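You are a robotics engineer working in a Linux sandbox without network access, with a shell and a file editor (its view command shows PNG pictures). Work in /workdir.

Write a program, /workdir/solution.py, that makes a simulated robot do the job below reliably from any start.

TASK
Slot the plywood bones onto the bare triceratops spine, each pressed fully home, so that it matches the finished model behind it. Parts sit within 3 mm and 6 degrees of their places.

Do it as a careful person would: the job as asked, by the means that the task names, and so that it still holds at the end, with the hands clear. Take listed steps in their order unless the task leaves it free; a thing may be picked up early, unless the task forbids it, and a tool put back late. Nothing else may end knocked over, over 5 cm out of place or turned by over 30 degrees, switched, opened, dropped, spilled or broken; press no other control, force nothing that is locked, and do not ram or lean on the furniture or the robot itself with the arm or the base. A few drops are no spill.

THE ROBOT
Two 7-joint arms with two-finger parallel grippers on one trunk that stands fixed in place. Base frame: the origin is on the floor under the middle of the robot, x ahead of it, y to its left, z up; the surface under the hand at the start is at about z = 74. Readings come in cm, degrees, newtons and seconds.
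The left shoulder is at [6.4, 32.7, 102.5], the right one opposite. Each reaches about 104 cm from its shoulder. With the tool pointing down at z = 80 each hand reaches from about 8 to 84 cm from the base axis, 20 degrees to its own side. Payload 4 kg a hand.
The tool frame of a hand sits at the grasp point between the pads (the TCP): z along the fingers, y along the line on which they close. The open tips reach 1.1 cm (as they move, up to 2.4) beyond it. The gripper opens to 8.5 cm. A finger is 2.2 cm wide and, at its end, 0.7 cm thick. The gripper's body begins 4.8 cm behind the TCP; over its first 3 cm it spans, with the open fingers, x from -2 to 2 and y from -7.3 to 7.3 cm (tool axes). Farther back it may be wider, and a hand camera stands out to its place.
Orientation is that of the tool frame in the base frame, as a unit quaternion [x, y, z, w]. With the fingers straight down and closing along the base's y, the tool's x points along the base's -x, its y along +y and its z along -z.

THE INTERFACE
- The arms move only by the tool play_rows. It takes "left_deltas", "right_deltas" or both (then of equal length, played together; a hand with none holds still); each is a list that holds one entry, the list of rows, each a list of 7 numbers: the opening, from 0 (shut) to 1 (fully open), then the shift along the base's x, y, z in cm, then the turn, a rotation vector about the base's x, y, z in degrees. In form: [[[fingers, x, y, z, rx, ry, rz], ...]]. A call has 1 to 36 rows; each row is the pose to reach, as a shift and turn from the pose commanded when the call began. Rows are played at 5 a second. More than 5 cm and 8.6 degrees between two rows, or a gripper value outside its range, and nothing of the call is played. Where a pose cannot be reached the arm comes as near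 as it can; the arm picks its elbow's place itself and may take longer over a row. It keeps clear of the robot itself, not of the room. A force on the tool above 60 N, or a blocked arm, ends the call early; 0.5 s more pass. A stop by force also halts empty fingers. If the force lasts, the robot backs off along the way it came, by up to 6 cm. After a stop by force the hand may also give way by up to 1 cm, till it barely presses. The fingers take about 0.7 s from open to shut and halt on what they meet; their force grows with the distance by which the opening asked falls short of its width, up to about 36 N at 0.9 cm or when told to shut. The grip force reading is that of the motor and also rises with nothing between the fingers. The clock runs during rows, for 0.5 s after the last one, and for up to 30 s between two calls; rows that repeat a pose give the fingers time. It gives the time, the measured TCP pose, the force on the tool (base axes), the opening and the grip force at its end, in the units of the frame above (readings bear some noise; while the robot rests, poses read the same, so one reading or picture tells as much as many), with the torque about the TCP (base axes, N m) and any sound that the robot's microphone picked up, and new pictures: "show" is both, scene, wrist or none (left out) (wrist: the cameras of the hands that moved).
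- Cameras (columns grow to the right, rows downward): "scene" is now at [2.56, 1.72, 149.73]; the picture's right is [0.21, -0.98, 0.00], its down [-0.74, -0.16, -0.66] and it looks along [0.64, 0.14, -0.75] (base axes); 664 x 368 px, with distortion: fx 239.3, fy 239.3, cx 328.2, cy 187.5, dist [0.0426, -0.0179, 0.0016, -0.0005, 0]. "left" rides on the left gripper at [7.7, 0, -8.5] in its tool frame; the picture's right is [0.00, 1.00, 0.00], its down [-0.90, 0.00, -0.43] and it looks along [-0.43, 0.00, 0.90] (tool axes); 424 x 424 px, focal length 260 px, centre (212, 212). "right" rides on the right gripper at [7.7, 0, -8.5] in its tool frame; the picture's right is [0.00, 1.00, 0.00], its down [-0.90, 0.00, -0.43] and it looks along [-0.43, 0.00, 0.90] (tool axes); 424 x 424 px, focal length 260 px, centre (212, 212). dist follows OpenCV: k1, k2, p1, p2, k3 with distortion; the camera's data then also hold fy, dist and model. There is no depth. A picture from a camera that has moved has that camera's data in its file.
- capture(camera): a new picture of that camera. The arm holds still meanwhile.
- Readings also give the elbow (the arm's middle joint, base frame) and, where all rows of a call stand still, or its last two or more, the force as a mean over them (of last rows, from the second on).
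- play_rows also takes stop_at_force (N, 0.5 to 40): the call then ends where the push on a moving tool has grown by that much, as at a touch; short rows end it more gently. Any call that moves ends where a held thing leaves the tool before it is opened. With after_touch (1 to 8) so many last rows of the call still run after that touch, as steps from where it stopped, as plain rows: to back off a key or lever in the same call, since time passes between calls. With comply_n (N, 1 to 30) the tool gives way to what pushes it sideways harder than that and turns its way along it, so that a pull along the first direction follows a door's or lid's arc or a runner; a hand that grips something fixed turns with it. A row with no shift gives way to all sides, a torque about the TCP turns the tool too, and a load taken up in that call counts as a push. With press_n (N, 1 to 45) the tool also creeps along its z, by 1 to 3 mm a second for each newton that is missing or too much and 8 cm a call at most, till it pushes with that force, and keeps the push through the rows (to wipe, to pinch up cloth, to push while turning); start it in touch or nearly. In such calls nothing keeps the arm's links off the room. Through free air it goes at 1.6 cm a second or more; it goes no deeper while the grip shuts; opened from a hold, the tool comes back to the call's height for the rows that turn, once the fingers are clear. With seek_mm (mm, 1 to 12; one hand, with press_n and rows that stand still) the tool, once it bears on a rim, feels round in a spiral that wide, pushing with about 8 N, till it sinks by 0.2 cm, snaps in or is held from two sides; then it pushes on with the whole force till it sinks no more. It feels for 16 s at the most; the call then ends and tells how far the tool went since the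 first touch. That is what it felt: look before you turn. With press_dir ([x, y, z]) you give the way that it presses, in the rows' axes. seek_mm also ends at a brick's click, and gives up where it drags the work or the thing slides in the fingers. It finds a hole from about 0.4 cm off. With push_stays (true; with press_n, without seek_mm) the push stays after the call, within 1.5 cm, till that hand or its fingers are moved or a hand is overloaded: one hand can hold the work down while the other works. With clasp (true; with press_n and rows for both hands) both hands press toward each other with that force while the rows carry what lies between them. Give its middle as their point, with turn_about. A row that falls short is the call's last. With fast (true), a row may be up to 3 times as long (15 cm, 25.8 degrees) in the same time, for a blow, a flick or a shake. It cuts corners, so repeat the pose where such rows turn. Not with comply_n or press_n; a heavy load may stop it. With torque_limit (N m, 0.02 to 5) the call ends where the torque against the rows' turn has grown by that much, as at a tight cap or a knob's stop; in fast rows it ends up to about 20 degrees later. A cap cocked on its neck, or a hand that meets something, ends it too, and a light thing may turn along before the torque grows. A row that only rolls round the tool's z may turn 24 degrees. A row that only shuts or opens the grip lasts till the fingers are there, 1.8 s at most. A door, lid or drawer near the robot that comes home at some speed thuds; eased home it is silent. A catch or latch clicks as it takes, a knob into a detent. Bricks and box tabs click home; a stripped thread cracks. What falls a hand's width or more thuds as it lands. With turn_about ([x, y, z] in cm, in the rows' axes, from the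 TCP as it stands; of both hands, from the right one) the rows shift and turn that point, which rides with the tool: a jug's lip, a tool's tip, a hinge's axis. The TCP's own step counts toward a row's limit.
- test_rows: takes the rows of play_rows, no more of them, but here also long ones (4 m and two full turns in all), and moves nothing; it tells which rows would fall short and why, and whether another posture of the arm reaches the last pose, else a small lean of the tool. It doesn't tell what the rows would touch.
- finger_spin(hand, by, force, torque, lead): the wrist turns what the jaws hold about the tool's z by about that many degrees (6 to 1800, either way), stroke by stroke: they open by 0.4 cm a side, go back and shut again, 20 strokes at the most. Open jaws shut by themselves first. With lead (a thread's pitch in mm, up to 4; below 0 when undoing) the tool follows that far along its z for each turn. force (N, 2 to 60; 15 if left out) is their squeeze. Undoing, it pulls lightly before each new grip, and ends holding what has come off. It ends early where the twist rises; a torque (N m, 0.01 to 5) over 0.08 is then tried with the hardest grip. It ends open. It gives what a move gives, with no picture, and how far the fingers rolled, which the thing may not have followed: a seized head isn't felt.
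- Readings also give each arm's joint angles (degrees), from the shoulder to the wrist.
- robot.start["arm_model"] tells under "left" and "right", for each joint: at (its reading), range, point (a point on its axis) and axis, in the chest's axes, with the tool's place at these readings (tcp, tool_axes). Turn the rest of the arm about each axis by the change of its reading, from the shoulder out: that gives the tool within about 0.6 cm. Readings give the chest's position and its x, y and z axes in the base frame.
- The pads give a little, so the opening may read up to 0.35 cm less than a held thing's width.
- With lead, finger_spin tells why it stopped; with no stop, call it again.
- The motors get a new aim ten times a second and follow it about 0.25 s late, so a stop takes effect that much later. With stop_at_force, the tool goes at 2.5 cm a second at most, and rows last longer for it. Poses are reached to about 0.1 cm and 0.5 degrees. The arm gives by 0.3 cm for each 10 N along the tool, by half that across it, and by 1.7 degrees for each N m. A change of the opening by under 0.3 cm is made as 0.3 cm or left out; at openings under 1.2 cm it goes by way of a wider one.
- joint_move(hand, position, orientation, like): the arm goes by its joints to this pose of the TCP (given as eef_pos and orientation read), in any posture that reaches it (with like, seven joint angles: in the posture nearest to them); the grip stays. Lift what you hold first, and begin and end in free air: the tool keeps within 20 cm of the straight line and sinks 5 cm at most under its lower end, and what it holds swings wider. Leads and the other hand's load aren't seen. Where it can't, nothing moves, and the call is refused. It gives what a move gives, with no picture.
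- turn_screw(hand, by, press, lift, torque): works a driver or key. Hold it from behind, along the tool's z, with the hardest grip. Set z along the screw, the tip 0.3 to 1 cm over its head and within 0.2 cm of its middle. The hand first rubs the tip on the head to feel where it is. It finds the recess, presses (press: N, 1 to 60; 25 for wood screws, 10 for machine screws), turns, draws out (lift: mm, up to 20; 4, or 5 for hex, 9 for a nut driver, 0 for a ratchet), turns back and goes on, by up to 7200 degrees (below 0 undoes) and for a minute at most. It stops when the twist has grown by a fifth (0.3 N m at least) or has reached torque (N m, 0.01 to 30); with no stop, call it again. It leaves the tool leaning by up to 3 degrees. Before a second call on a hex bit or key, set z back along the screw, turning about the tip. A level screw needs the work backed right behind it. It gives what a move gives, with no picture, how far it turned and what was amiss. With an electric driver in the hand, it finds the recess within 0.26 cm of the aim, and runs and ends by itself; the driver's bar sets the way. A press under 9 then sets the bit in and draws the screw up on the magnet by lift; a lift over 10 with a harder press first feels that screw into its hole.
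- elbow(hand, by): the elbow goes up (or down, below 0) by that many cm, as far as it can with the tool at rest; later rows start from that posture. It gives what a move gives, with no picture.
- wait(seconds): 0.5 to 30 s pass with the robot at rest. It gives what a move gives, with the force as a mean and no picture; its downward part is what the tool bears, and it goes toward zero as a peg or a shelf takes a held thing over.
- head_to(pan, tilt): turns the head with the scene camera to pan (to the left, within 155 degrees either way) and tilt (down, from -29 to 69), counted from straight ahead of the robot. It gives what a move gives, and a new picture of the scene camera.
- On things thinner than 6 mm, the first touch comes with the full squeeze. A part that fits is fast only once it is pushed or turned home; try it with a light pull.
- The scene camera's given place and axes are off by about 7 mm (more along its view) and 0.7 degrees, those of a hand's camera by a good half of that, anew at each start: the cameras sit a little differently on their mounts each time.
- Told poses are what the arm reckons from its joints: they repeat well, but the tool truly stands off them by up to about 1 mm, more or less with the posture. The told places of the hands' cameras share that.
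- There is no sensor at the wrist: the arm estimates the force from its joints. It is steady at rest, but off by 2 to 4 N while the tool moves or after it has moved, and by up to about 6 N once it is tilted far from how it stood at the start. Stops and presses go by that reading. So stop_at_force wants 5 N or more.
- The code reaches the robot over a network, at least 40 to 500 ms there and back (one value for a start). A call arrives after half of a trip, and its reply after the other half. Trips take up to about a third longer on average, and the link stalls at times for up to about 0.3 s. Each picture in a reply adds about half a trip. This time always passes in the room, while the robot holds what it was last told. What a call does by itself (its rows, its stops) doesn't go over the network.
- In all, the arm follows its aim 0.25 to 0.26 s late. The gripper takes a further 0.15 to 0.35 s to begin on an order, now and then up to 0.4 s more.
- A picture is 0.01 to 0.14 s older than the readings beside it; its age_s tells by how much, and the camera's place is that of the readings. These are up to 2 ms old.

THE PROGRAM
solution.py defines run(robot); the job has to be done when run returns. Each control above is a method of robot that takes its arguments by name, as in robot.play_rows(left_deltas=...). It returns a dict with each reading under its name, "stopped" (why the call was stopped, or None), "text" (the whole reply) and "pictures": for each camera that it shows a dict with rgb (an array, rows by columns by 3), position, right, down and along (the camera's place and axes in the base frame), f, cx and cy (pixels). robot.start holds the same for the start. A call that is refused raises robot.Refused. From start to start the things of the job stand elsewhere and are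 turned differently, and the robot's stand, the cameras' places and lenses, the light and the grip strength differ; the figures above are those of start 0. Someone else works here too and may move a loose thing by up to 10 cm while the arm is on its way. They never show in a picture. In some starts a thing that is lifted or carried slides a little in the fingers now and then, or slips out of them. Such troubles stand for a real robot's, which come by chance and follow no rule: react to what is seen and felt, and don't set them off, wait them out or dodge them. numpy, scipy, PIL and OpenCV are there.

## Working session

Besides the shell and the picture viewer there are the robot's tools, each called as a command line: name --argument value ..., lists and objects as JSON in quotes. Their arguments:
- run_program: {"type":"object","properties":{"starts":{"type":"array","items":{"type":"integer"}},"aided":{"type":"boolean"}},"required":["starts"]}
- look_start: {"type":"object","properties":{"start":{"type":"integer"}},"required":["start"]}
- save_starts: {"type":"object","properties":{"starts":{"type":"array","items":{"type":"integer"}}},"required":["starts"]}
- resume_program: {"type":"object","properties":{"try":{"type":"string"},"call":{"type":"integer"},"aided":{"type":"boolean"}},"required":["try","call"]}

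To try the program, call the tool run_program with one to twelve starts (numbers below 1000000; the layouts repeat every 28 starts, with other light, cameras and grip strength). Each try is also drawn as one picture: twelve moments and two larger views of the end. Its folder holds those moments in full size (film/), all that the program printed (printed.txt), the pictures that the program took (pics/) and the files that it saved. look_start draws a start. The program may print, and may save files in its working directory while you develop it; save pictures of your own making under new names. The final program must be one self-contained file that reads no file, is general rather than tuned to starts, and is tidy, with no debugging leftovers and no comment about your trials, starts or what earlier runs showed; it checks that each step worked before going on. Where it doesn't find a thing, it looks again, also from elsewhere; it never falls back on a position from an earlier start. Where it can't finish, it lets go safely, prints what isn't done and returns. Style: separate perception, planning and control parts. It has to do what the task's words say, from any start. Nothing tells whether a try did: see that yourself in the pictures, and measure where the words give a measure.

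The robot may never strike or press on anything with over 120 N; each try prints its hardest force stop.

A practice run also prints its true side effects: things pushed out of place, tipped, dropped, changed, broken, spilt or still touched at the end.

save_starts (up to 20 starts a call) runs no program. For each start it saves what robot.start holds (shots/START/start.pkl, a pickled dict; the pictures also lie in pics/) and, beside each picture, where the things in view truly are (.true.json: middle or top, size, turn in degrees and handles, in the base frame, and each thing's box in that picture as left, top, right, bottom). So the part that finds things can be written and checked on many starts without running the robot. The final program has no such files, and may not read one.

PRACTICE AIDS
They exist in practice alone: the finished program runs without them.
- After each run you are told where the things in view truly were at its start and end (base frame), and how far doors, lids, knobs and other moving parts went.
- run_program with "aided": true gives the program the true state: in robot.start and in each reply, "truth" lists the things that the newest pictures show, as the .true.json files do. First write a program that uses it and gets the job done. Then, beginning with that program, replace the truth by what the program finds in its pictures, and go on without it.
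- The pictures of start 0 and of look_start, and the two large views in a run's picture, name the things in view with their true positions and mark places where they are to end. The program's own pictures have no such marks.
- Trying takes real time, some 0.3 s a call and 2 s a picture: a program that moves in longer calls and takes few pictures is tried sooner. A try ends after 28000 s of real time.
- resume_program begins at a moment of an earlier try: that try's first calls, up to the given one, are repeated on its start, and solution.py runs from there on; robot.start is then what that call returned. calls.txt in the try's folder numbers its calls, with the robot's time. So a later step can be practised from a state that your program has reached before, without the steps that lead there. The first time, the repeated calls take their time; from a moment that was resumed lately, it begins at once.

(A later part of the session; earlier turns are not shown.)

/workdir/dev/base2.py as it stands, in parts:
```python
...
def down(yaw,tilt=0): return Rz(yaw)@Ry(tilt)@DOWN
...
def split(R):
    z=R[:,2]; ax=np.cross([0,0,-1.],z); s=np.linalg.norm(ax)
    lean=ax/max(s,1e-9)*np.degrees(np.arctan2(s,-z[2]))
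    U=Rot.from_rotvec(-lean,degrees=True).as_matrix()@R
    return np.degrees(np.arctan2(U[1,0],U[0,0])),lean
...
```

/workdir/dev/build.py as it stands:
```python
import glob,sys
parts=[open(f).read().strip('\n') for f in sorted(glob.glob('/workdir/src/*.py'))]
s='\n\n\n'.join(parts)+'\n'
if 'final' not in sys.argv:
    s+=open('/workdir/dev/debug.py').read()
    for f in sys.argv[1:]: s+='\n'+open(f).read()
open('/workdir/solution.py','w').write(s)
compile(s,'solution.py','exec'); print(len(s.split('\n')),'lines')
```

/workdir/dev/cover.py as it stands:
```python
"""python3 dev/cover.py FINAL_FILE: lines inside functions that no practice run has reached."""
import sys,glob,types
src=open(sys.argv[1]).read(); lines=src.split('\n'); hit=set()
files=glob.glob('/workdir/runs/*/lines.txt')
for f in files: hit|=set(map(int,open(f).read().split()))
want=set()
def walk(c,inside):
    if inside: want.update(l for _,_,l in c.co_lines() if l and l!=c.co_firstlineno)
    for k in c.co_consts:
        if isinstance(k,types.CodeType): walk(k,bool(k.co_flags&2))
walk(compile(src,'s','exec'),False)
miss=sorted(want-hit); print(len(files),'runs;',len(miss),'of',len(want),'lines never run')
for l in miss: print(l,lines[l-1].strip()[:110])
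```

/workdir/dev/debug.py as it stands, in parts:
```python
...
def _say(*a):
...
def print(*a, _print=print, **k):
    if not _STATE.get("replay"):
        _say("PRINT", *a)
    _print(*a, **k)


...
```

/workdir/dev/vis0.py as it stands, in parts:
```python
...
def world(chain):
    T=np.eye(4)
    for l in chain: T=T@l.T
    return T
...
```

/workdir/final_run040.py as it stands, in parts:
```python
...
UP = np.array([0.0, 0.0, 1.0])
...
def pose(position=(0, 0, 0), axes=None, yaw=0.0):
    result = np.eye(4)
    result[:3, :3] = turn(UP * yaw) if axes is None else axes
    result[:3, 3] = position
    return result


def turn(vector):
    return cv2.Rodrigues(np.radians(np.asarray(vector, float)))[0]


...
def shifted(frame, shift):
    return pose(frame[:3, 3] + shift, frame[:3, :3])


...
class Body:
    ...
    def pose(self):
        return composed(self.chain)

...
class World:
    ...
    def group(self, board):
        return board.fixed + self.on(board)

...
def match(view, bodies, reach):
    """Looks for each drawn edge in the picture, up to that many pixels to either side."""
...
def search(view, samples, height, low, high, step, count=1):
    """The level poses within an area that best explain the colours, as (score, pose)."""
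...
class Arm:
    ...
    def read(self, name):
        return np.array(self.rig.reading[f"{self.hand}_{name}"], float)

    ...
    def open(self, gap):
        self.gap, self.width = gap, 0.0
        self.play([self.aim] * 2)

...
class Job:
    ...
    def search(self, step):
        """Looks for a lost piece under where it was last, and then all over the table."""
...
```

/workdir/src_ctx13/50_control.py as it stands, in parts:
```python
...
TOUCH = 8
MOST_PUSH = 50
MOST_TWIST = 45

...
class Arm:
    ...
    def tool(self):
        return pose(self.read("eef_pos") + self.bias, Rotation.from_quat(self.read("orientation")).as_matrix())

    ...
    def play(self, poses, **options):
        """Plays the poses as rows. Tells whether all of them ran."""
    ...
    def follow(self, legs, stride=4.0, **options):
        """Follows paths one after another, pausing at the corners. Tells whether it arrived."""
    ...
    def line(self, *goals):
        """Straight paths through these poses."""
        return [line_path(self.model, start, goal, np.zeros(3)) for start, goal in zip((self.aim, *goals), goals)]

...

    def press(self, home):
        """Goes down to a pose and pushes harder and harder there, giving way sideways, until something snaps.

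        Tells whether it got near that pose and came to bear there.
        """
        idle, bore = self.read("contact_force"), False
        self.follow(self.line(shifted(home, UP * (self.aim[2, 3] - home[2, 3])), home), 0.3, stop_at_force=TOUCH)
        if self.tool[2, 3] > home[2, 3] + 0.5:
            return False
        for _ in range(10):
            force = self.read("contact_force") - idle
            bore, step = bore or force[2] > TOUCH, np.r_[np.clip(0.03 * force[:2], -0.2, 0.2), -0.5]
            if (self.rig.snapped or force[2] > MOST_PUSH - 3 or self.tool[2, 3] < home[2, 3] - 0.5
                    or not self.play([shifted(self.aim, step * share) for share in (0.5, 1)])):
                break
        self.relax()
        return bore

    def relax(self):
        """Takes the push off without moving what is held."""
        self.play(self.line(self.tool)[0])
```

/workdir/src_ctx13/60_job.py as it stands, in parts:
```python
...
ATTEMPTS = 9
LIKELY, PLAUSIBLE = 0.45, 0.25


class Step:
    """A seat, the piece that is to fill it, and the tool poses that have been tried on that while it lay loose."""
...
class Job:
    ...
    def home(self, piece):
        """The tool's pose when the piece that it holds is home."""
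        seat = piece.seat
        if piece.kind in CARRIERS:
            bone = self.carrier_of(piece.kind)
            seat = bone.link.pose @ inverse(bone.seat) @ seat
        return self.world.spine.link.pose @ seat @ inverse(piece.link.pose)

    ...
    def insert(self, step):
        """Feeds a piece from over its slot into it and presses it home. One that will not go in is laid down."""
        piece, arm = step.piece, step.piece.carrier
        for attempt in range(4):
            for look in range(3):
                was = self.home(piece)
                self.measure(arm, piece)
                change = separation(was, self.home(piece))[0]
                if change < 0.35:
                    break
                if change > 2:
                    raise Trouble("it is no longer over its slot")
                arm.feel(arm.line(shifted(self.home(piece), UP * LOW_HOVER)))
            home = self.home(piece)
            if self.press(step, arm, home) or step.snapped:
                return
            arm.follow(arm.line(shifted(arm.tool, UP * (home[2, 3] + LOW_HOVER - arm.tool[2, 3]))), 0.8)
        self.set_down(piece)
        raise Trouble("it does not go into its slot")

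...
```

run_program --starts '[223,224,225,226,227,228,229,230]' --aided true

```text
start 223: the program ran to its end; ended at 2187 s after 826 calls; force stops 0; side effects: none; picture: runs/042_start223/film.png
truly, at the start (base frame, cm): dinosaur spine middle [68.5, 3.4, 80.8], turned 35.0 degrees; middle rib middle [67.1, 42.8, 78.1], turned -152.0 degrees; long rib middle [70.7, 45.5, 78.9], turned -152.0 degrees; short rib middle [63.2, 40.8, 77.4], turned -152.0 degrees; brown hip bone middle [75.1, 37.1, 77.3], turned -152.0 degrees; green hind leg middle [68.5, -25.9, 79.6], turned -93.0 degrees; green hind leg middle [68.1, -33.9, 79.6], turned -93.0 degrees; yellow shoulder bone middle [71.2, 35.1, 77.3], turned -152.0 degrees; blue foreleg middle [63.5, -25.7, 79.3], turned -93.0 degrees; blue foreleg middle [63.1, -33.7, 79.3], turned -93.0 degrees; orange frill middle [67.6, 32.6, 77.7], turned -152.0 degrees; bone holder middle [69.3, 38.6, 74.9], turned -62.0 degrees; leg holder middle [65.8, -29.8, 74.9], turned -93.0 degrees
truly, at the end (base frame, cm): dinosaur spine middle [65.1, 1.8, 80.8], turned 34.0 degrees; middle rib middle [62.2, -0.2, 85.4], turned -145.0 degrees; long rib middle [64.5, 1.4, 84.6], turned -145.0 degrees; short rib middle [66.8, 3.0, 85.8], turned -146.0 degrees; brown hip bone middle [59.9, -1.8, 86.1], turned -145.0 degrees; green hind leg middle [61.2, -5.1, 81.8], turned 34.0 degrees; green hind leg middle [57.2, 0.6, 81.8], turned 35.0 degrees; yellow shoulder bone middle [69.1, 4.6, 85.6], turned 34.0 degrees; blue foreleg middle [71.9, 2.2, 81.4], turned 34.0 degrees; blue foreleg middle [68.0, 8.0, 81.4], turned 34.0 degrees; orange frill middle [71.9, 6.5, 86.1], turned -146.0 degrees
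shoulder bone: the piece slipped out of the left hand
hind leg: the piece slipped out of the right hand
hind leg: the piece slipped out of the right hand
hind leg: it has not snapped home
hind leg: it has not snapped home
hind leg: it has not snapped home
hind leg: it has not snapped home
hind leg: it has not snapped home
hind leg: it has not snapped home
hind leg: it has not snapped home
hind leg: it has not snapped home
foreleg: the fingers did not find it in its holder
foreleg: the fingers did not find it in its holder
done 10 CPU 454 calls 826 t 2187.1

start 224: the program ran to its end; ended at 773 s after 260 calls; force stops 0; side effects: none; picture: runs/042_start224/film.png
truly, at the start (base frame, cm): dinosaur spine middle [68.0, 10.4, 80.8], turned -164.0 degrees; middle rib middle [66.2, 39.8, 78.1], turned 160.0 degrees; long rib middle [70.5, 38.9, 78.9], turned 160.0 degrees; short rib middle [62.0, 41.3, 77.4], turned 160.0 degrees; brown hip bone middle [67.2, 30.0, 77.3], turned 160.0 degrees; green hind leg middle [64.5, -10.8, 79.6], turned -94.0 degrees; green hind leg middle [64.0, -18.8, 79.6], turned -94.0 degrees; yellow shoulder bone middle [63.1, 31.5, 77.3], turned 160.0 degrees; blue foreleg middle [59.6, -10.4, 79.3], turned -94.0 degrees; blue foreleg middle [59.0, -18.4, 79.3], turned -94.0 degrees; orange frill middle [58.8, 32.5, 77.7], turned 160.0 degrees; leg holder middle [61.8, -14.6, 74.9], turned -94.0 degrees; bone holder middle [64.5, 35.2, 74.9], turned -110.0 degrees
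truly, at the end (base frame, cm): dinosaur spine middle [64.1, 10.5, 80.8], turned -164.0 degrees; middle rib middle [67.6, 11.5, 85.4], turned 17.0 degrees; long rib middle [64.9, 10.7, 84.6], turned 17.0 degrees; short rib middle [62.2, 9.9, 85.8], turned 16.0 degrees; brown hip bone middle [70.2, 12.3, 86.1], turned 16.0 degrees; green hind leg middle [70.1, 15.9, 81.8], turned -164.0 degrees; green hind leg middle [72.0, 9.1, 81.8], turned -164.0 degrees; yellow shoulder bone middle [59.5, 9.2, 85.6], turned 16.0 degrees; blue foreleg middle [57.6, 12.3, 81.4], turned -164.0 degrees; blue foreleg middle [59.5, 5.5, 81.4], turned -164.0 degrees; orange frill middle [56.2, 8.2, 86.1], turned 16.0 degrees
done 10 CPU 107 calls 260 t 772.9

start 225: the program ran to its end; ended at 771 s after 273 calls; force stops 0; side effects: none; picture: runs/042_start225/film.png
truly, at the start (base frame, cm): dinosaur spine middle [57.8, -3.2, 80.8], turned 2.0 degrees; middle rib middle [49.8, 25.5, 78.1], turned -147.0 degrees; long rib middle [53.2, 28.5, 78.9], turned -147.0 degrees; short rib middle [46.2, 23.1, 77.4], turned -147.0 degrees; brown hip bone middle [58.3, 20.5, 77.3], turned -147.0 degrees; green hind leg middle [71.4, -29.4, 79.6], turned -64.0 degrees; green hind leg middle [74.9, -36.7, 79.6], turned -64.0 degrees; yellow shoulder bone middle [54.6, 18.1, 77.3], turned -147.0 degrees; blue foreleg middle [66.9, -31.6, 79.3], turned -64.0 degrees; blue foreleg middle [70.4, -38.8, 79.3], turned -64.0 degrees; orange frill middle [51.2, 15.3, 77.7], turned -147.0 degrees; bone holder middle [52.5, 21.5, 74.9], turned -57.0 degrees
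truly, at the end (base frame, cm): dinosaur spine middle [57.8, -3.2, 80.8], turned 2.0 degrees; middle rib middle [54.2, -3.4, 85.4], turned -177.0 degrees; long rib middle [57.0, -3.2, 84.6], turned -177.0 degrees; short rib middle [59.8, -3.1, 85.8], turned -177.0 degrees; brown hip bone middle [51.4, -3.5, 86.1], turned -177.0 degrees; green hind leg middle [50.4, 0.0, 81.8], turned 3.0 degrees; green hind leg middle [50.7, -7.0, 81.8], turned 3.0 degrees; yellow shoulder bone middle [62.6, -3.0, 85.6], turned -177.0 degrees; blue foreleg middle [63.7, -6.5, 81.4], turned 3.0 degrees; blue foreleg middle [63.4, 0.5, 81.4], turned 3.0 degrees; orange frill middle [66.0, -2.9, 86.1], turned -177.0 degrees
hind leg: the piece slipped out of the right hand
done 10 CPU 106 calls 273 t 770.8

start 226: the program ran to its end; ended at 985 s after 375 calls; force stops 0; side effects: none; picture: runs/042_start226/film.png
truly, at the start (base frame, cm): dinosaur spine middle [59.0, -4.0, 80.8], turned -178.0 degrees; middle rib middle [69.0, 39.1, 78.1], turned 160.0 degrees; long rib middle [73.4, 38.3, 78.9], turned 160.0 degrees; short rib middle [64.8, 40.6, 77.4], turned 160.0 degrees; brown hip bone middle [70.1, 29.4, 77.3], turned 160.0 degrees; green hind leg middle [67.7, -28.4, 79.6], turned -113.0 degrees; green hind leg middle [64.5, -35.7, 79.6], turned -113.0 degrees; yellow shoulder bone middle [66.0, 30.9, 77.3], turned 160.0 degrees; blue foreleg middle [63.1, -26.4, 79.3], turned -113.0 degrees; blue foreleg middle [59.9, -33.7, 79.3], turned -113.0 degrees; orange frill middle [61.7, 31.9, 77.7], turned 160.0 degrees; bone holder middle [67.4, 34.6, 74.9], turned -110.0 degrees
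truly, at the end (base frame, cm): dinosaur spine middle [59.0, -4.0, 80.8], turned -178.0 degrees; middle rib middle [62.6, -3.9, 85.4], turned 2.0 degrees; long rib middle [59.8, -4.0, 84.6], turned 3.0 degrees; short rib middle [57.0, -4.0, 85.8], turned 3.0 degrees; brown hip bone middle [65.4, -3.7, 86.1], turned 2.0 degrees; green hind leg middle [66.1, -0.2, 81.8], turned -177.0 degrees; green hind leg middle [66.4, -7.2, 81.8], turned -178.0 degrees; yellow shoulder bone middle [54.2, -4.2, 85.6], turned 2.0 degrees; blue foreleg middle [53.1, -0.7, 81.4], turned -178.0 degrees; blue foreleg middle [53.4, -7.7, 81.4], turned -178.0 degrees; orange frill middle [50.8, -4.3, 86.1], turned 2.0 degrees
foreleg: the piece slipped out of the right hand
long rib: the piece slipped out of the left hand
long rib: it could not be picked up
short rib: the piece slipped out of the left hand
done 10 CPU 138 calls 375 t 984.9

start 227: the program ran to its end; ended at 1147 s after 402 calls; force stops 0; side effects: none; picture: runs/042_start227/film.png
truly, at the start (base frame, cm): dinosaur spine middle [61.2, -5.6, 80.8], turned -64.0 degrees; middle rib middle [59.6, 28.3, 78.1], turned -171.0 degrees; long rib middle [63.8, 29.7, 78.9], turned -171.0 degrees; short rib middle [55.3, 27.6, 77.4], turned -171.0 degrees; brown hip bone middle [65.3, 20.3, 77.3], turned -171.0 degrees; green hind leg middle [57.6, -32.8, 79.6], turned -101.0 degrees; green hind leg middle [56.1, -40.6, 79.6], turned -101.0 degrees; yellow shoulder bone middle [60.9, 19.6, 77.3], turned -171.0 degrees; blue foreleg middle [52.7, -31.8, 79.3], turned -101.0 degrees; blue foreleg middle [51.2, -39.7, 79.3], turned -101.0 degrees; orange frill middle [56.7, 18.5, 77.7], turned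 -171.0 degrees; leg holder middle [54.4, -36.2, 74.9], turned -101.0 degrees; bone holder middle [60.3, 23.6, 74.9], turned -81.0 degrees
truly, at the end (base frame, cm): dinosaur spine middle [61.2, -5.7, 80.8], turned -64.0 degrees; middle rib middle [59.7, -2.5, 85.4], turned -64.0 degrees; long rib middle [60.9, -5.0, 84.6], turned -64.0 degrees; short rib middle [62.2, -7.5, 85.8], turned -63.0 degrees; brown hip bone middle [58.4, 0.0, 86.1], turned -64.0 degrees; green hind leg middle [54.9, -0.7, 81.8], turned -64.0 degrees; green hind leg middle [61.2, 2.4, 81.8], turned -65.0 degrees; yellow shoulder bone middle [63.4, -10.0, 85.6], turned -64.0 degrees; blue foreleg middle [60.7, -12.4, 81.4], turned -63.0 degrees; blue foreleg middle [66.9, -9.3, 81.4], turned -64.0 degrees; orange frill middle [64.9, -13.1, 86.1], turned 116.0 degrees; leg holder middle [54.4, -36.2, 74.9], turned -101.0 degrees
shoulder bone: the piece slipped out of the left hand
hind leg: the piece slipped out of the right hand
foreleg: the piece slipped out of the right hand
foreleg: the piece slipped out of the right hand
done 10 CPU 178 calls 402 t 1146.5

start 228: the program ran to its end; ended at 890 s after 320 calls; force stops 0; side effects: none; picture: runs/042_start228/film.png
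truly, at the start (base frame, cm): dinosaur spine middle [64.6, -10.3, 80.8], turned 12.0 degrees; middle rib middle [55.8, 24.3, 78.1], turned 140.0 degrees; long rib middle [59.6, 22.1, 78.9], turned 140.0 degrees; short rib middle [52.4, 27.1, 77.4], turned 140.0 degrees; brown hip bone middle [53.6, 14.8, 77.3], turned 140.0 degrees; green hind leg middle [60.4, -31.5, 79.6], turned -82.0 degrees; green hind leg middle [61.5, -39.4, 79.6], turned -82.0 degrees; yellow shoulder bone middle [50.2, 17.6, 77.3], turned 140.0 degrees; blue foreleg middle [55.4, -32.2, 79.3], turned -82.0 degrees; blue foreleg middle [56.6, -40.1, 79.3], turned -82.0 degrees; orange frill middle [46.5, 20.0, 77.7], turned 140.0 degrees; bone holder middle [52.7, 20.6, 74.9], turned -130.0 degrees; leg holder middle [58.5, -35.8, 74.9], turned -82.0 degrees
truly, at the end (base frame, cm): dinosaur spine middle [64.6, -10.3, 80.8], turned 12.0 degrees; middle rib middle [61.2, -11.1, 85.4], turned 12.0 degrees; long rib middle [63.9, -10.5, 84.6], turned 12.0 degrees; short rib middle [66.6, -9.9, 85.8], turned -168.0 degrees; brown hip bone middle [58.4, -11.6, 86.1], turned 12.0 degrees; green hind leg middle [58.3, -15.2, 81.8], turned 12.0 degrees; green hind leg middle [56.9, -8.4, 81.8], turned 12.0 degrees; yellow shoulder bone middle [69.4, -9.3, 85.6], turned -168.0 degrees; blue foreleg middle [71.0, -12.6, 81.4], turned 12.0 degrees; blue foreleg middle [69.6, -5.7, 81.4], turned 12.0 degrees; orange frill middle [72.7, -8.6, 86.1], turned 12.0 degrees; leg holder middle [58.5, -35.8, 74.9], turned -82.0 degrees
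foreleg: the piece slipped out of the right hand
foreleg: it lay where it could not be gripped
done 10 CPU 144 calls 320 t 890.0

start 229: the program ran to its end; ended at 833 s after 300 calls; force stops 0; side effects: none; picture: runs/042_start229/film.png
truly, at the start (base frame, cm): dinosaur spine middle [50.4, 17.3, 80.8], turned 157.0 degrees; middle rib middle [46.1, 46.9, 78.1], turned -154.0 degrees; long rib middle [49.8, 49.4, 78.9], turned -154.0 degrees; short rib middle [42.1, 44.9, 77.4], turned -154.0 degrees; brown hip bone middle [53.9, 40.9, 77.3], turned -154.0 degrees; green hind leg middle [51.4, -20.4, 79.6], turned -125.0 degrees; green hind leg middle [46.8, -27.0, 79.6], turned -125.0 degrees; yellow shoulder bone middle [49.9, 38.9, 77.3], turned -154.0 degrees; blue foreleg middle [47.3, -17.5, 79.3], turned -125.0 degrees; blue foreleg middle [42.8, -24.1, 79.3], turned -125.0 degrees; orange frill middle [46.2, 36.6, 77.7], turned -154.0 degrees; bone holder middle [48.2, 42.5, 74.9], turned -64.0 degrees; leg holder middle [47.1, -22.2, 74.9], turned -125.0 degrees
truly, at the end (base frame, cm): dinosaur spine middle [50.4, 17.3, 80.8], turned 157.0 degrees; middle rib middle [53.7, 16.0, 85.4], turned 158.0 degrees; long rib middle [51.1, 17.1, 84.6], turned 157.0 degrees; short rib middle [48.6, 18.1, 85.8], turned -22.0 degrees; brown hip bone middle [56.3, 14.9, 86.1], turned 157.0 degrees; green hind leg middle [58.5, 17.8, 81.8], turned 158.0 degrees; green hind leg middle [55.7, 11.3, 81.8], turned 157.0 degrees; yellow shoulder bone middle [46.0, 19.2, 85.6], turned 157.0 degrees; blue foreleg middle [46.4, 22.8, 81.4], turned 158.0 degrees; blue foreleg middle [43.7, 16.3, 81.4], turned 157.0 degrees; orange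 frill middle [42.8, 20.5, 86.1], turned 157.0 degrees; bone holder middle [48.2, 42.5, 74.9], turned -64.0 degrees; leg holder middle [47.1, -22.2, 74.9], turned -125.0 degrees
hind leg: it does not go into its slot
short rib: the piece slipped out of the left hand
done 10 CPU 123 calls 300 t 832.7

start 230: the program ran to its end; ended at 1268 s after 469 calls; force stops 0; side effects: none; picture: runs/042_start230/film.png
truly, at the start (base frame, cm): dinosaur spine middle [58.1, 5.8, 80.8], turned -105.0 degrees; middle rib middle [65.7, 39.5, 78.1], turned 152.0 degrees; long rib middle [69.9, 38.1, 78.9], turned 152.0 degrees; short rib middle [61.8, 41.6, 77.4], turned 152.0 degrees; brown hip bone middle [65.4, 29.7, 77.3], turned 152.0 degrees; green hind leg middle [67.3, -21.8, 79.6], turned -61.0 degrees; green hind leg middle [71.2, -28.9, 79.6], turned -61.0 degrees; yellow shoulder bone middle [61.6, 31.8, 77.3], turned 152.0 degrees; blue foreleg middle [62.9, -24.2, 79.3], turned -61.0 degrees; blue foreleg middle [66.8, -31.2, 79.3], turned -61.0 degrees; orange frill middle [57.4, 33.4, 77.7], turned 152.0 degrees; bone holder middle [63.4, 35.3, 74.9], turned -118.0 degrees
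truly, at the end (base frame, cm): dinosaur spine middle [58.1, 5.5, 80.8], turned -105.0 degrees; middle rib middle [59.0, 8.9, 85.4], turned 75.0 degrees; long rib middle [58.3, 6.2, 84.6], turned 76.0 degrees; short rib middle [57.5, 3.5, 85.8], turned 75.0 degrees; brown hip bone middle [59.7, 11.6, 86.1], turned -105.0 degrees; green hind leg middle [63.3, 11.6, 81.8], turned -105.0 degrees; green hind leg middle [56.5, 13.3, 81.8], turned -105.0 degrees; yellow shoulder bone middle [56.8, 0.8, 85.6], turned 75.0 degrees; blue foreleg middle [60.0, -1.0, 81.4], turned -105.0 degrees; blue foreleg middle [53.2, 0.8, 81.4], turned -104.0 degrees; orange frill middle [56.0, -2.5, 86.1], turned 75.0 degrees; bone holder middle [63.4, 35.3, 74.9], turned -118.0 degrees
hip bone: it does not go into its slot
hip bone: the piece slipped out of the left hand
hip bone: the piece slipped out of the right hand
hip bone: it does not go into its slot
long rib: the piece slipped out of the left hand
frill: the piece slipped out of the left hand
done 10 CPU 216 calls 469 t 1268.2
```

```bash
cd /workdir && cp final_run040.py solution.py; grep -l CRASH runs/042_*/trace.txt; python3 dev/cover.py final_run040.py | head -90; grep -n "PRINT\|DROP" runs/042_start229/trace.txt runs/042_start230/trace.txt runs/042_start223/trace.txt | cut -c6-120
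```

```text
8 runs; 93 of 1596 lines never run
113 corners = corners[::-1]
169 return half + [(-x, z) for x, z in half[-2:0:-1]]
186 slot = [(0, slot_top + 0.05), (0.33, slot_top + 0.05), (0.33, slot_top - 0.77), (0.48, slot_top - 1.03)]
187 tab = [(0.78, slot_top + 1.72), (0.69, slot_top + 3.12), (0, slot_top + 3.31)]
188 return Plate(mirrored(slot + flank + tab), PLY, colour)
229 back = np.array([(-16.3, 7.96), (-12.6, 10.32), (-10.53, 11.59), (-9.09, 12.3), (-7.5, 12.58), (-5.51, 12.72),
231 corners = [tuple(p) for p in back if min(abs(p[0] - x) for x, _ in SPINE_SLOTS) > 0.55]
232 for (x, floor), side in itertools.product(SPINE_SLOTS, (-1, 1)):
233 top = np.interp(x + side * 0.48, *back.T)
234 corners += [(x + side * 0.48, top), (x + side * 0.321, top - 0.27), (x + side * 0.32, floor - 0.02)]
235 head = [(9.63, 11.48), (10.31, 11.88), (13.05, 13.56), (13.17, 13.47), (11.02, 10.96), (12.63, 9.97),
238 belly = [(5.36, 9.47), (2.67, 9.92), (-0.08, 10.26), (-2.57, 10.39), (-5.59, 10.29), (-8.07, 10.08),
240 return sorted(corners) + head + belly
693 return []
849 return False
1582 yield from (piece.link.pose @ tool for piece in world.on(board)
1583 for _, tool in face_grasps(piece.kind, tilt, side)[:1])
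1596 return None
1620 return None
1928 return None
1975 return None
2015 except self.robot.Refused as refusal:
2016 raise Trouble(f"{name} was refused: {refusal}") from refusal
2122 except Trouble:
2123 return False
2201 raise Trouble(f"the {arm.hand} arm did not get to its goal")
2215 self.travel(arm, arm.model.park)
2216 arm.unwind()
2233 arm.feel(arm.line(arm.aim @ pose((0, 0, -3))), 2 * TOUCH)
2262 raise Trouble("not found: " + ", ".join(board.name for board in self.world.boards if not board.found))
2272 board.not_at, may_be_upset = [], board in self.world.holders and board.measured
2273 for attempt in range(5):
2274 if attempt:
2275 for each in self.arms:
2276 self.park(each)
2277 board.found = False
2278 board.not_at.append(board.link.pose)
2279 self.overview()
2280 for upset, roll in [(False, -60), (False, 60)] + [(True, 60), (True, -60)] * may_be_upset:
2281 board.upset = upset
2282 if self.visit(arm, board, from_above(arm.model, roll), (34, 40)):
2283 return
2284 raise Trouble(f"the {board.name} is not to be seen")
2297 elif roll is not None:
2298 self.find(arm, board)
2302 raise Trouble(f"the {arm.hand} camera's pictures do not agree")
2316 if not totals:
2317 model.found = False
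2318 model.not_at.append(model.link.pose)
2319 raise Trouble("the finished model is not to be seen")
2320 return best
2329 self.find(arm, board)
2369 self.make_room()
2370 plan = plan_step(self.world, self.arms, step.kind, step.seat)
2372 step.piece = stock(self.world, step.kind)[0]
2373 return step.piece.pass_to(self.world.table)
2378 raise Trouble("its holder does not stay in one place")
2417 break
2435 piece.link.pose = was
2436 raise Stuck("it is lost")
2450 raise Stuck("it lies where the fingers cannot get at it")
2468 raise Stuck("no hand can get at its seat")
2482 arm.feel(arm.line(*[freed] * bool(arm.aim[2, 3] > freed[2, 3]), plan.tool), 2 * TOUCH)
2516 self.park(taker)
2517 self.set_down(piece)
2518 raise Trouble("it is not to be seen how it lies in the hand")
2521 return
2531 raise Trouble("the other hand could not take it over")
2544 self.set_down(piece)
2545 raise Trouble("it cannot be seated the way it is held")
2573 self.park(other)
2574 raise Trouble("there is no view of its place")
2584 rating = gauge(self.world, piece, *views)
2585 if not rating and not gauge_held(self.world, piece, views, True):
2586 self.park(other)
2587 self.set_down(piece)
2589 self.park(arm)
2590 self.find(other, self.world.spine)
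2592 raise Trouble("it and its place are not both to be seen")
2605 raise Trouble("the grasp does not suit its seat")
2609 raise Trouble("it met something on its way down")
2630 raise Trouble("it is no longer over its slot")
2645 self.park(arm)
2646 view = self.look_at(other, piece.middle, facing(piece.pose[:3, 1], 38), (26, 31, 36))
2647 seen = view and gauge_seated(self.world, piece, view)
2662 raise Trouble("it is not seen to be home")
2677 step.done = True
2678 return piece.put(self.world.spine, piece.seat)
2714 break
042_start229/trace.txt:249:      DROP
042_start229/trace.txt:304:PRINT hind leg: it does not go into its slot
042_start229/trace.txt:697:    DROP
042_start229/trace.txt:702:PRINT short rib: the piece slipped out of the left hand
042_start229/trace.txt:891:PRINT done 10 CPU 123 calls 300 t 832.7
042_start230/trace.txt:182:PRINT hip bone: it does not go into its slot
042_start230/trace.txt:254:PRINT hip bone: the piece slipped out of the left hand
042_start230/trace.txt:316:PRINT hip bone: the piece slipped out of the right hand
042_start230/trace.txt:448:PRINT hip bone: it does not go into its slot
042_start230/trace.txt:944:    DROP
042_start230/trace.txt:949:PRINT long rib: the piece slipped out of the left hand
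042_start230/trace.txt:1149:    DROP
042_start230/trace.txt:1154:PRINT frill: the piece slipped out of the left hand
042_start230/trace.txt:1291:PRINT done 10 CPU 216 calls 469 t 1268.2
042_start223/trace.txt:202:    DROP
042_start223/trace.txt:207:PRINT shoulder bone: the piece slipped out of the left hand
042_start223/trace.txt:355:    DROP
042_start223/trace.txt:360:PRINT hind leg: the piece slipped out of the right hand
042_start223/trace.txt:485:    DROP
042_start223/trace.txt:490:PRINT hind leg: the piece slipped out of the right hand
042_start223/trace.txt:641:PRINT hind leg: it has not snapped home
042_start223/trace.txt:742:PRINT hind leg: it has not snapped home
042_start223/trace.txt:841:PRINT hind leg: it has not snapped home
042_start223/trace.txt:943:PRINT hind leg: it has not snapped home
042_start223/trace.txt:1042:PRINT hind leg: it has not snapped home
042_start223/trace.txt:1144:PRINT hind leg: it has not snapped home
042_start223/trace.txt:1246:PRINT hind leg: it has not snapped home
042_start223/trace.txt:1349:PRINT hind leg: it has not snapped home
042_start223/trace.txt:1385:PRINT foreleg: the fingers did not find it in its holder
042_start223/trace.txt:1518:PRINT foreleg: the fingers did not find it in its holder
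042_start223/trace.txt:1991:PRINT done 10 CPU 454 calls 826 t 2187.1
```

```bash
cd /workdir && sed -n 128,182p runs/042_start230/trace.txt | sed -E 's/ \[-?[0-9]+(, -?[0-9]+){6}\]//; s/ +/ /g; s/slack.*//' | cut -c1-150; echo ......; sed -n 603,641p runs/042_start223/trace.txt | sed -E 's/ \[-?[0-9]+(, -?[0-9]+){6}\]//; s/ +/ /g; s/slack.*//' | cut -c1-150
```

```text
 > insert hip bone
 #40 capture {'camera': 'left'}
 #41 capture {'camera': 'right'}
 > gauge hip bone 
 fit [0.62] 
 spine [58.09 5.71 73.98] -105.0 ERR [-0.01 -0.09] -0.0
 grip [ 0.27 0.02 -0.14 -0.01 0.25 -0.06] mounted
 piece off seat [-0.03 -0.01 2.84 0.21 -0.06 -0.22]
 > press left [60. 11.9 89.6]
 #42 t131 l 16r [59.98 11.86 90.58] F [-0.2 0.2 -0.3] gap 0.59 STOP stopped in row 14 (left hand): the force on the tool changed by as much as was ask
 = False cpu 0.0
 #43 t132 l 5r [59.98 11.85 92.45] F [ 0.5 0.3 -0.5] gap 0.59 
 #44 capture {'camera': 'left'}
 #45 capture {'camera': 'right'}
 > gauge hip bone 
 fit [0.62] 
 spine [58.09 5.7 73.98] -105.0 ERR [-0.01 -0.1 ] -0.0
 grip [ 0.29 0.01 -0.13 0. 0.14 -0.04] mounted
 piece off seat [ 0.02 -0.05 2.83 0.23 -0.15 -0.2 ]
 > press left [60. 11.8 89.6]
 #46 t137 l 16r [60.04 11.76 90.63] F [0.1 1.3 0.3] gap 0.59 STOP stopped in row 13 (left hand): the force on the tool changed by as much as was asked
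 = False cpu 0.0
 #47 t139 l 5r [59.95 11.7 92.42] F [-0.1 0. -0.7] gap 0.59 
 #48 capture {'camera': 'left'}
 #49 capture {'camera': 'right'}
 > gauge hip bone 
 fit [0.6] 
 spine [58.05 5.67 73.97] -105.1 ERR [-0.05 -0.03] -0.1
 grip [ 0.32 0.01 -0.13 0. -0.12 -0.03] mounted
 piece off seat [-0. 0.01 2.82 -0.39 -0.04 0.34]
 > press left [60. 11.8 89.6]
 #50 t144 l 16r [59.92 11.77 90.48] F [ 1.3 0.8 -0.5] gap 0.59 STOP stopped in row 14 (left hand): the force on the tool changed by as much as was ask
 = False cpu 0.0
 #51 t145 l 5r [59.88 11.7 92.36] F [ 0.3 0.3 -0.8] gap 0.59 
 #52 capture {'camera': 'left'}
 #53 capture {'camera': 'right'}
 > gauge hip bone 
 fit [0.63] 
 spine [58.04 5.61 73.98] -105.1 ERR [-0.06 -0.09] -0.1
 grip [ 0.31 0.01 -0.14 -0. 0.09 -0.04] mounted
 piece off seat [ 0.09 0.02 2.76 0.24 -0.19 -0.18]
 > press left [60. 11.7 89.6]
 #54 t150 l 16r [59.99 11.71 90.64] F [1.3 0.6 0.1] gap 0.59 STOP stopped in row 13 (left hand): the force on the tool changed by as much as was asked
 = False cpu 0.0
 #55 t152 l 5r [59.97 11.62 92.41] F [ 0.6 -0.4 -1.1] gap 0.59 
 > set_down hip bone
 #56 t156 r 18r [ 35.31 -52.08 104.99] F [1. 3.8 1.3] gap 8.5 
 #57 t160 l 19r [ 37.93 -22.14 97.65] F [0.2 1.3 0.2] gap 0.59 
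 #58 t169 l 28r [ 37.93 -22.1 80.07] F [ 0.6 -0.3 -0.9] gap 0.59 
 #59 t170 l 2r [ 37.93 -22.11 80.08] F [ 0.6 -0.2 -0.9] gap 4.6 
 > get_clear left
 #60 t177 l 21r [ 37.85 -22.14 93.91] F [ 1.5 0.5 -1.7] gap 4.6 
 TROUBLE it does not go into its slot
 TROUBLE it does not go into its slot
PRINT hip bone: it does not go into its slot
......
 #244 t701 r 2r [60.25 -6.08 85.69] F [-5.9 -2.3 39.9] gap 0.59 
 #245 t702 r 2r [60.27 -6.06 85.06] F [-1.8 -0.9 36.9] gap 0.59 
 #246 t703 r 2r [60.29 -6.06 84.86] F [-3.1 -1.6 40.9] gap 0.59 
 #247 t704 r 2r [60.28 -6.03 84.31] F [-1.6 0.4 40.3] gap 0.59 
 #248 t708 r 13r [60.28 -6.04 84.31] F [-0.5 -0.8 1.3] gap 0.59 
 = cpu 0.0
 > release hind leg
 #249 t709 r 2r [60.34 -6.09 84.39] F [-0.2 -3.2 3. ] gap 1.49 
 > sits_home right hind leg 
 > withdraw right
 #250 t712 r 10r [60.28 -6.01 94.01] F [ 0. -0.6 -0.3] gap 1.49 
 #251 capture {'camera': 'left'}
 > gauge_seated hind leg 
 fit [0.46 0.41] 
 seated [ 0. -0.01 0.4 0.1 0.07 -0. ]
 = cpu 1.4
 > plan_push right hind leg
 right cost 0.0 tip [62.07 -4.96 86.96] dir [ 0. 0. -1.] in [-0. -0. 2.5] by [0. 0. 0.]
 > poise 
 #252 t715 r 3r [62.09 -4.92 93.94] F [ 0.4 -0.9 -0.3] gap 1.49 
 #253 t717 r 2r [62.09 -4.91 93.95] F [ 0.4 -0.8 -0.2] gap 0.0 
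 #254 t719 r 6r [62.07 -4.92 92.92] F [ 1.3 -0.3 0.1] gap 0.0 
 #255 t721 r 6r [62.09 -4.88 90.39] F [0.9 0.2 1.4] gap 0.0 
 = True cpu 0.0
 > press right [62.1 -5. 89.4]
 #256 t723 r 9r [62.05 -4.93 89.55] F [-0.1 -1. 2.8] gap 0.0 
 #257 t724 r 2r [62.05 -4.93 89.54] F [-2.1 -1.9 9.8] gap 0.0 
 #258 t726 r 2r [62.04 -4.94 89.53] F [-2.2 -1.4 15.9] gap 0.0 
 #259 t727 r 2r [62.04 -4.94 89.53] F [-1.9 -1.8 22.1] gap 0.0 
 #260 t728 r 2r [62.03 -4.95 89.53] F [-2.3 -1.7 27.7] gap 0.0 
 #261 t729 r 2r [62.02 -4.95 89.52] F [-3.3 -2.9 33.9] gap 0.0 
 #262 t730 r 2r [62.01 -4.95 89.52] F [-3. -2.3 40.1] gap 0.0 
 #263 t731 r 2r [62. -4.96 89.53] F [-3.2 -2. 46.8] gap 0.0 
 #264 t732 r 2r [62. -4.97 89.53] F [-3.9 -2. 52.9] gap 0.0 
 #265 t736 r 13r [62. -4.96 89.56] F [-0.2 -0.4 3.2] gap 0.0 
 = cpu 0.0
 TROUBLE it has not snapped home
 TROUBLE it has not snapped home
PRINT hind leg: it has not snapped home
```

```bash
cd /workdir && cat > dev/short.sh <<'EOF'
sed -n "$2p" $1 | sed -E 's/ \[-?[0-9]+(, -?[0-9]+){6}\]//; s/ +/ /g; s/slack.*//; s/STOP stopped in row/STOP/; s/\((left|right) hand\).*//' | cut -c1-140
EOF
sh dev/short.sh runs/042_start223/trace.txt 575,602 | grep -v capture; echo ....; sh dev/short.sh runs/042_start223/trace.txt 1349,1372 | grep -v capture; echo; grep -n "seated\|stray" runs/042_start223/trace.txt | sed -n 8,40p | grep -v ">" | sed -E 's/ +/ /g' | cut -c1-120 | head -14; ls runs/042_start223/pics | grep png | sed 's/.png//' | awk -F_ '$1>255 && $1<345' | tr '\n' ' '
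```

```text
 = None cpu 7.3
 > hover right hind leg
 #231 t676 r 13r [ 59.77 -6.32 100.04] F [-0.5 0.1 0.2] gap 0.59 
 > watch right hind leg
 #232 t680 l 17r [60.43 7.92 95.72] F [ 0.2 -1. -0.3] gap 8.53 
 > gauge hind leg 
 fit [0.65] 
 spine [65.34 1.74 73.96] 35.2 ERR [0.04 0.04] 0.2
 grip [-0.06 0.02 0.07 -0.16 -0.02 0.07] mounted [-0. -0. 0.1] [ 0.1 0.1 -0.1]
 piece off seat [-0.56 0.05 14.75 -0.37 0.14 0.24]
 #235 t688 r 21r [59.76 -6.36 88.06] F [-1.2 0.3 1. ] gap 0.59 
 > insert hind leg
 > gauge hind leg 
 fit [0.65] 
 spine [65.33 1.73 74.01] 35.2 ERR [0.03 0.03] 0.2
 grip [-0.15 0.02 0.05 -0.16 0.55 0.07] mounted [-0. 0.1 0.2] [ 0. 0.1 -0.1]
 piece off seat [-0.61 0.04 2.72 -0.13 0.38 -0.41]
 > press right [60.3 -6.1 85.3]
 #238 t694 r 17r [60.27 -6.06 85.79] F [-0.7 -0.5 0.8] gap 0.59 STOP 17 
 #239 t696 r 2r [60.27 -6.06 85.79] F [-3.2 -1.8 8.3] gap 0.59 
 #240 t696 r 2r [60.27 -6.06 85.79] F [-4.7 -1.8 15. ] gap 0.59 
 #241 t698 r 2r [60.27 -6.06 85.79] F [-5.5 -2.7 22.3] gap 0.59 
 #242 t699 r 2r [60.26 -6.07 85.78] F [-6.3 -2.7 28.8] gap 0.59 
 #243 t700 r 2r [60.24 -6.08 85.77] F [-5.6 -2.7 34.9] gap 0.59 
....
PRINT hind leg: it has not snapped home
> empty_hands 
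 > recover 
 #589 t1522 l 2r [61.96 -4.51 89.4 ] F [-0.6 -1.3 -0.9] gap 2.0 
 > get_clear left
 #590 t1525 l 9r [61.94 -4.45 93.86] F [-0.3 -2.4 -3.2] gap 2.0 
 > get_clear right
 > untwist 
 > straighten left
 #591 t1529 l 5r [ 61.82 -4.33 104.71] F [ 0.4 -0.7 -0.9] gap 2.0 
 #592 t1534 l 0rjoint_move [ 35.35 52.05 104.97] F [ 1.4 -1.3 0. ] gap 2.0 
 > straighten right
 #593 t1536 r 4r [ 65.96 -21. 105.02] F [-1.1 -0.7 -1.5] gap 8.53 
 #594 t1539 r 0rjoint_move [ 35.36 -52.04 104.95] F [-0.5 -0.2 -0.2] gap 8.53 
> is_due foreleg False
 = True cpu 0.0
> advance foreleg
 > take foreleg
 > untwist 
 > sight right leg holder [ 63.1 -34.3 84.8]
 #595 t1544 r 12r [ 63.07 -34.24 96.84] F [ 1.1 0. -0.3] gap 8.53 
 > locate leg holder 
 fit [0.58 0.58] 

390: stray 0.83 [ 75.51 -35.09 74.3 ] normal [-0. 0.01 -1. ] ERR [0.01 0.01 0. ] tilt 90/90
461: seated [-0.01 0. -0.09 -0.01 -0.13 -0. ]
521: stray 0.70 [ 59.55 -28.54 75.53] normal [ 0.24 -0.02 -0.97] ERR [ 0.05 -0.04 0.03] tilt 104/104
617: seated [ 0. -0.01 0.4 0.1 0.07 -0. ]
672: stray 0.61 [61.4 -5.26 82.22] normal [-0.54 0.84 -0. ] ERR [ 0. 0.04 -0.08] tilt 0/1
718: seated [ 0.01 0. 0.34 -0.08 0.1 0.03]
773: stray 0.62 [61.44 -5.31 82.23] normal [-0.58 0.81 -0.01] ERR [ 0.04 0.09 -0.07] tilt 1/1
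817: seated [ 0. -0.01 0.41 0.09 0.08 -0. ]
872: stray 0.61 [61.37 -5.21 82.21] normal [-0.54 0.84 0.01] ERR [ 0.07 0.09 -0.09] tilt 1/0
919: seated [ 0.02 0. 0.38 -0.08 -0. 0.01]
974: stray 0.61 [61.35 -5.22 82.22] normal [-0.58 0.81 0. ] ERR [ 0.05 0.08 -0.08] tilt 1/0
1018: seated [ 0. -0.01 0.42 0.09 -0.13 0. ]
1073: stray 0.62 [61.32 -5.17 82.22] normal [-0.54 0.84 0. ] ERR [ 0.02 0.03 -0.08] tilt 0/0
1120: seated [ 0.01 0. 0.36 -0.07 0.08 0. ]
260_left 263_right 265_right 274_right 275_left 278_right 279_left 293_left 313_right 315_right 318_right 328_left 329_right 341_right 
```

```bash
cd /workdir && python3 - <<'EOF'
import glob,re,collections
# how often a first touch stops a piece well over its seat, and at which height
c=collections.Counter(); hs=[]
for f in sorted(glob.glob('runs/0[2-4]*/trace.txt')):
    L=open(f).read().split('\n'); run=0
    for i,l in enumerate(L):
        m=re.match(r'\s+> press (left|right) \[\s*(\S+)\s+(\S+)\s+(\S+?)\s*\]',l)
        if m and i+2<len(L):
            c['press']+=1
            if '= False' in L[i+2]:
                z=re.search(r'r \[\s*\S+\s+\S+\s+(\S+?)\s*\]',L[i+1])
                hs.append((f.split('/')[1],round(float(z.group(1))-float(m.group(4)),1)))
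print(c,len(hs)); d=collections.defaultdict(list)
for r,h in hs: d[r].append(h)
print(dict(d))
EOF
```

```text
Counter({'press': 311}) 25
{'021_start135': [0.6], '021_start140': [1.0], '022_start116': [2.9, 2.8], '022_start140': [2.3, 0.7, 2.5], '026_start167': [1.8, 1.7, 1.2], '034_start167': [0.6], '042_start229': [0.8, 0.8, 0.8], '042_start230': [1.0, 1.0, 0.9, 1.0, 1.1, 0.8, 1.1, 0.9, 1.1, 1.0, 2.1]}
```

```bash
cd /workdir && python3 - <<'EOF'
import cv2,numpy as np
names=['293_left','313_right','315_right','318_right']
ims=[cv2.resize(cv2.imread(f'runs/042_start223/pics/{n}.png')[70:330,82:342],None,fx=1.6,fy=1.6,interpolation=cv2.INTER_CUBIC) for n in names]
for im,n in zip(ims,names): cv2.putText(im,n,(8,24),0,0.8,(0,0,255),2)
cv2.imwrite('v/m223.png',np.hstack(ims))
EOF
sh dev/short.sh runs/042_start229/trace.txt 246,275 | grep -v capture
```

```text
 piece off seat [-0.53 0.01 2.72 0.08 1.01 0.17]
 > press right [56.9 11. 85.4]
 #81 t230 r 18r [56.85 10.84 85.51] F [1. 0.9 3.6] gap 0.6 
 DROP
 #82 t232 r 5r [56.86 10.88 84.85] F [1.4 0.6 0.7] gap 1.69 
 #83 t234 r 3r [56.85 10.87 84.86] F [1.2 0.1 0.7] gap 0.6 
 #84 t235 r 1r [56.85 10.87 84.86] F [1.2 0.2 0.7] gap 0.6 
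 = cpu 0.0
 #85 t237 r 7r [56.85 10.89 88.21] F [2.1 1.7 0.8] gap 0.6 
 > gauge hind leg 
 fit [0.6] 
 spine [50.36 17.5 73.99] 157.3 ERR [-0.04 0.2 ] 0.3
 grip [ 0.56 -0.02 0.21 0.03 1. -0.01] mounted [-0.1 -0.1 -0.2] [-0.1 -0. 0. ]
 piece off seat [ 0.64 0. 2.99 -0.14 1.27 0.21]
 #88 t241 r 3r [57.4 10.63 87.98] F [1. 0.9 0.9] gap 0.6 
 > gauge hind leg 
 fit [0.66] 
 spine [50.32 17.5 74.01] 157.3 ERR [-0.08 0.2 ] 0.3
 grip [ 0.56 -0.02 0.22 0. 1.15 -0.01] mounted [-0.1 -0.2 -0.2] [-0.1 0. -0. ]
 piece off seat [ 0. 0.03 2.85 -0.19 0.05 -0.06]
 > press right [57.4 10.7 85.1]
 #91 t247 r 16r [57.43 10.62 85.94] F [-0.1 0.9 1.1] gap 0.6 STOP 15 
 = False cpu 0.0
 #92 t249 r 5r [57.45 10.63 87.95] F [ 1.1 0. -1. ] gap 0.6 
```

View /workdir/v/m223.png

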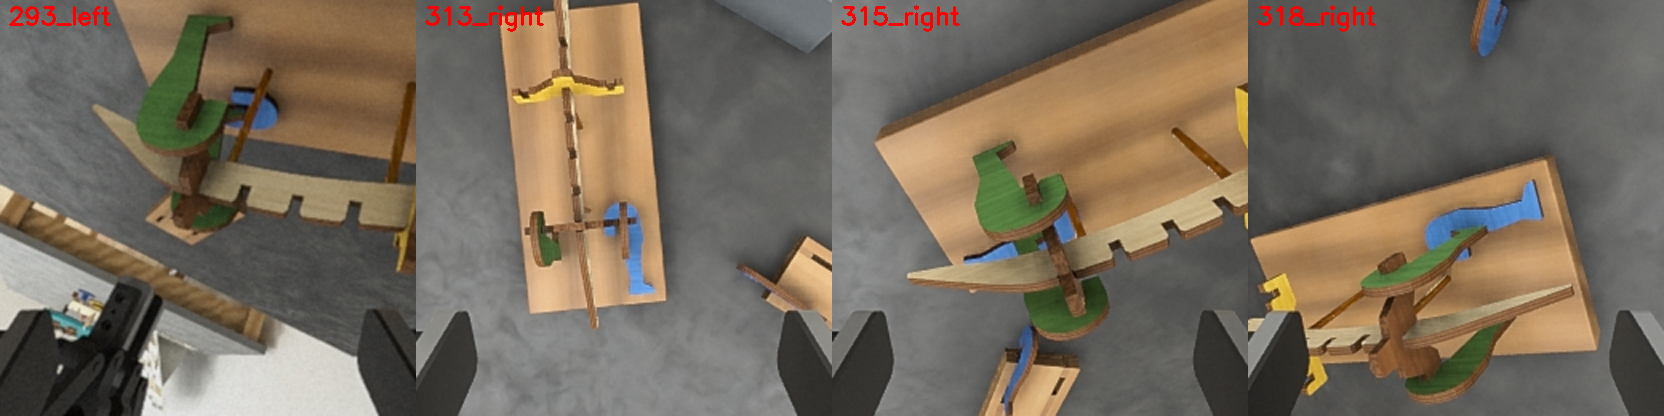

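```bash
cd /workdir && grep -l "does not go into" runs/0[2-4]*/printed.txt | cut -d/ -f2 | tr '\n' ' '; python3 - <<'EOF'
p='src/50_control.py'; s=open(p).read()
old=s[s.index("    def press(self, home):"):s.index("    def relax(self):")]
new='''    def press(self, home):
        """Goes down to a pose and pushes harder and harder, giving way sideways, until something snaps.

        At the slot's mouth it pushes only gently. Tells whether it got near that pose and came to bear there.
        """
        idle, bore = self.read("contact_force"), False
        self.follow(self.line(shifted(home, UP * (self.aim[2, 3] - home[2, 3])), home), 0.3, stop_at_force=TOUCH)
        for _ in range(14):
            force, height = self.read("contact_force") - idle, self.tool[2, 3] - home[2, 3]
            inside, step = height < 0.5, np.r_[np.clip(0.03 * force[:2], -0.2, 0.2), -0.5]
            bore = bore or (inside and force[2] > TOUCH)
            if (self.rig.snapped or force[2] > (HOME_PUSH if inside else MOUTH_PUSH) or not -0.5 < height < MOUTH_HEIGHT
                    or not self.play([shifted(self.aim, step * share) for share in (0.5, 1)])):
                break
        self.relax()
        return bore

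'''
s=s.replace(old,new).replace("MOST_PUSH = 50\n","MOUTH_PUSH, HOME_PUSH = 14, 47\nMOUTH_HEIGHT = 1.5\n")
open(p,'w').write(s)
p='src/60_job.py'; s=open(p).read()
s=s.replace('''        """Feeds a piece from over its slot into it and presses it home. One that will not go in is laid down."""
        piece, arm = step.piece, step.piece.carrier
        for attempt in range(4):
''','''        """Feeds a piece from over its slot into it and presses it home. One that will not go in is laid down."""
        piece, arm = step.piece, step.piece.carrier
        for nudge in NUDGES:
''').replace('''            home = self.home(piece)
            if self.press(step, arm, home) or step.snapped:
''','''            home = shifted(self.home(piece), self.world.spine.link.pose[:3, :2] @ nudge)
            if self.press(step, arm, home) or step.snapped:
''').replace('''LIKELY, PLAUSIBLE = 0.45, 0.25
''','''LIKELY, PLAUSIBLE = 0.45, 0.25
# How far along and across the spine a piece is aimed beside its slot, from one attempt to the next.
NUDGES = 0.1 * np.array([(0, 0), (1, 1), (-1, -1), (1, -1), (-1, 1)])
''')
open(p,'w').write(s)
EOF
cat > dev/d8.py <<'EOF'
# practice only: aims every piece a little beside its slot
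_home8, _bias8 = Job.home, {}


def _biased_home(self, piece):
    if piece not in _bias8:
        rng = _bias8.setdefault("rng", np.random.default_rng(int(self.rig.reading["t"] * 1000)))
        _bias8[piece] = rng.uniform(0.1, 0.26) * turn(UP * rng.uniform(0, 360))[:, 0]
        _say("BIAS", piece.kind, _bias8[piece] @ self.world.spine.link.pose[:3, :3])
    return shifted(_home8(self, piece), _bias8[piece])


Job.home = _biased_home
EOF
cat > dev/presses.py <<'EOF'
"""For each press of a run: the heights over home and the forces, step by step."""
import sys,glob,re
for f in sorted(glob.glob(f'/workdir/runs/{sys.argv[1]}*/trace.txt')):
    print('==',f.split('/')[-2]); L=open(f).read().split('\n'); out=[]; bias=''
    for i,l in enumerate(L):
        if 'BIAS' in l: bias=re.sub(r'\s+',' ',l.strip()[5:])
        if l.startswith('PRINT') or 'CRASH' in l: print(l[:80])
        m=re.match(r'\s+> press (left|right) \[\s*(\S+)\s+(\S+)\s+(\S+?)\s*\]',l)
        if m:
            steps=[]
            for k in L[i+1:]:
                z=re.search(r'r \[\s*\S+\s+\S+\s+(\S+?)\s*\] F \[\s*(\S+)\s+(\S+)\s+(\S+?)\s*\]',k)
                if not z: break
                steps.append((float(z.group(1))-float(m.group(4)),float(z.group(4)),'snap' in k))
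            if steps[0][0]>0.45 or not any(s[2] for s in steps) or len(sys.argv)>2:
                print(' ',bias,'|',' '.join(f'{h:.1f}/{F:.0f}'+'*'*s for h,F,s in steps[:-1] or steps))
            bias='' if bias else bias
EOF
grep -n "MOST_PUSH" src/*.py; python3 dev/build.py dev/d8.py
```

```text
020_start140 042_start229 042_start230 2995 lines
```

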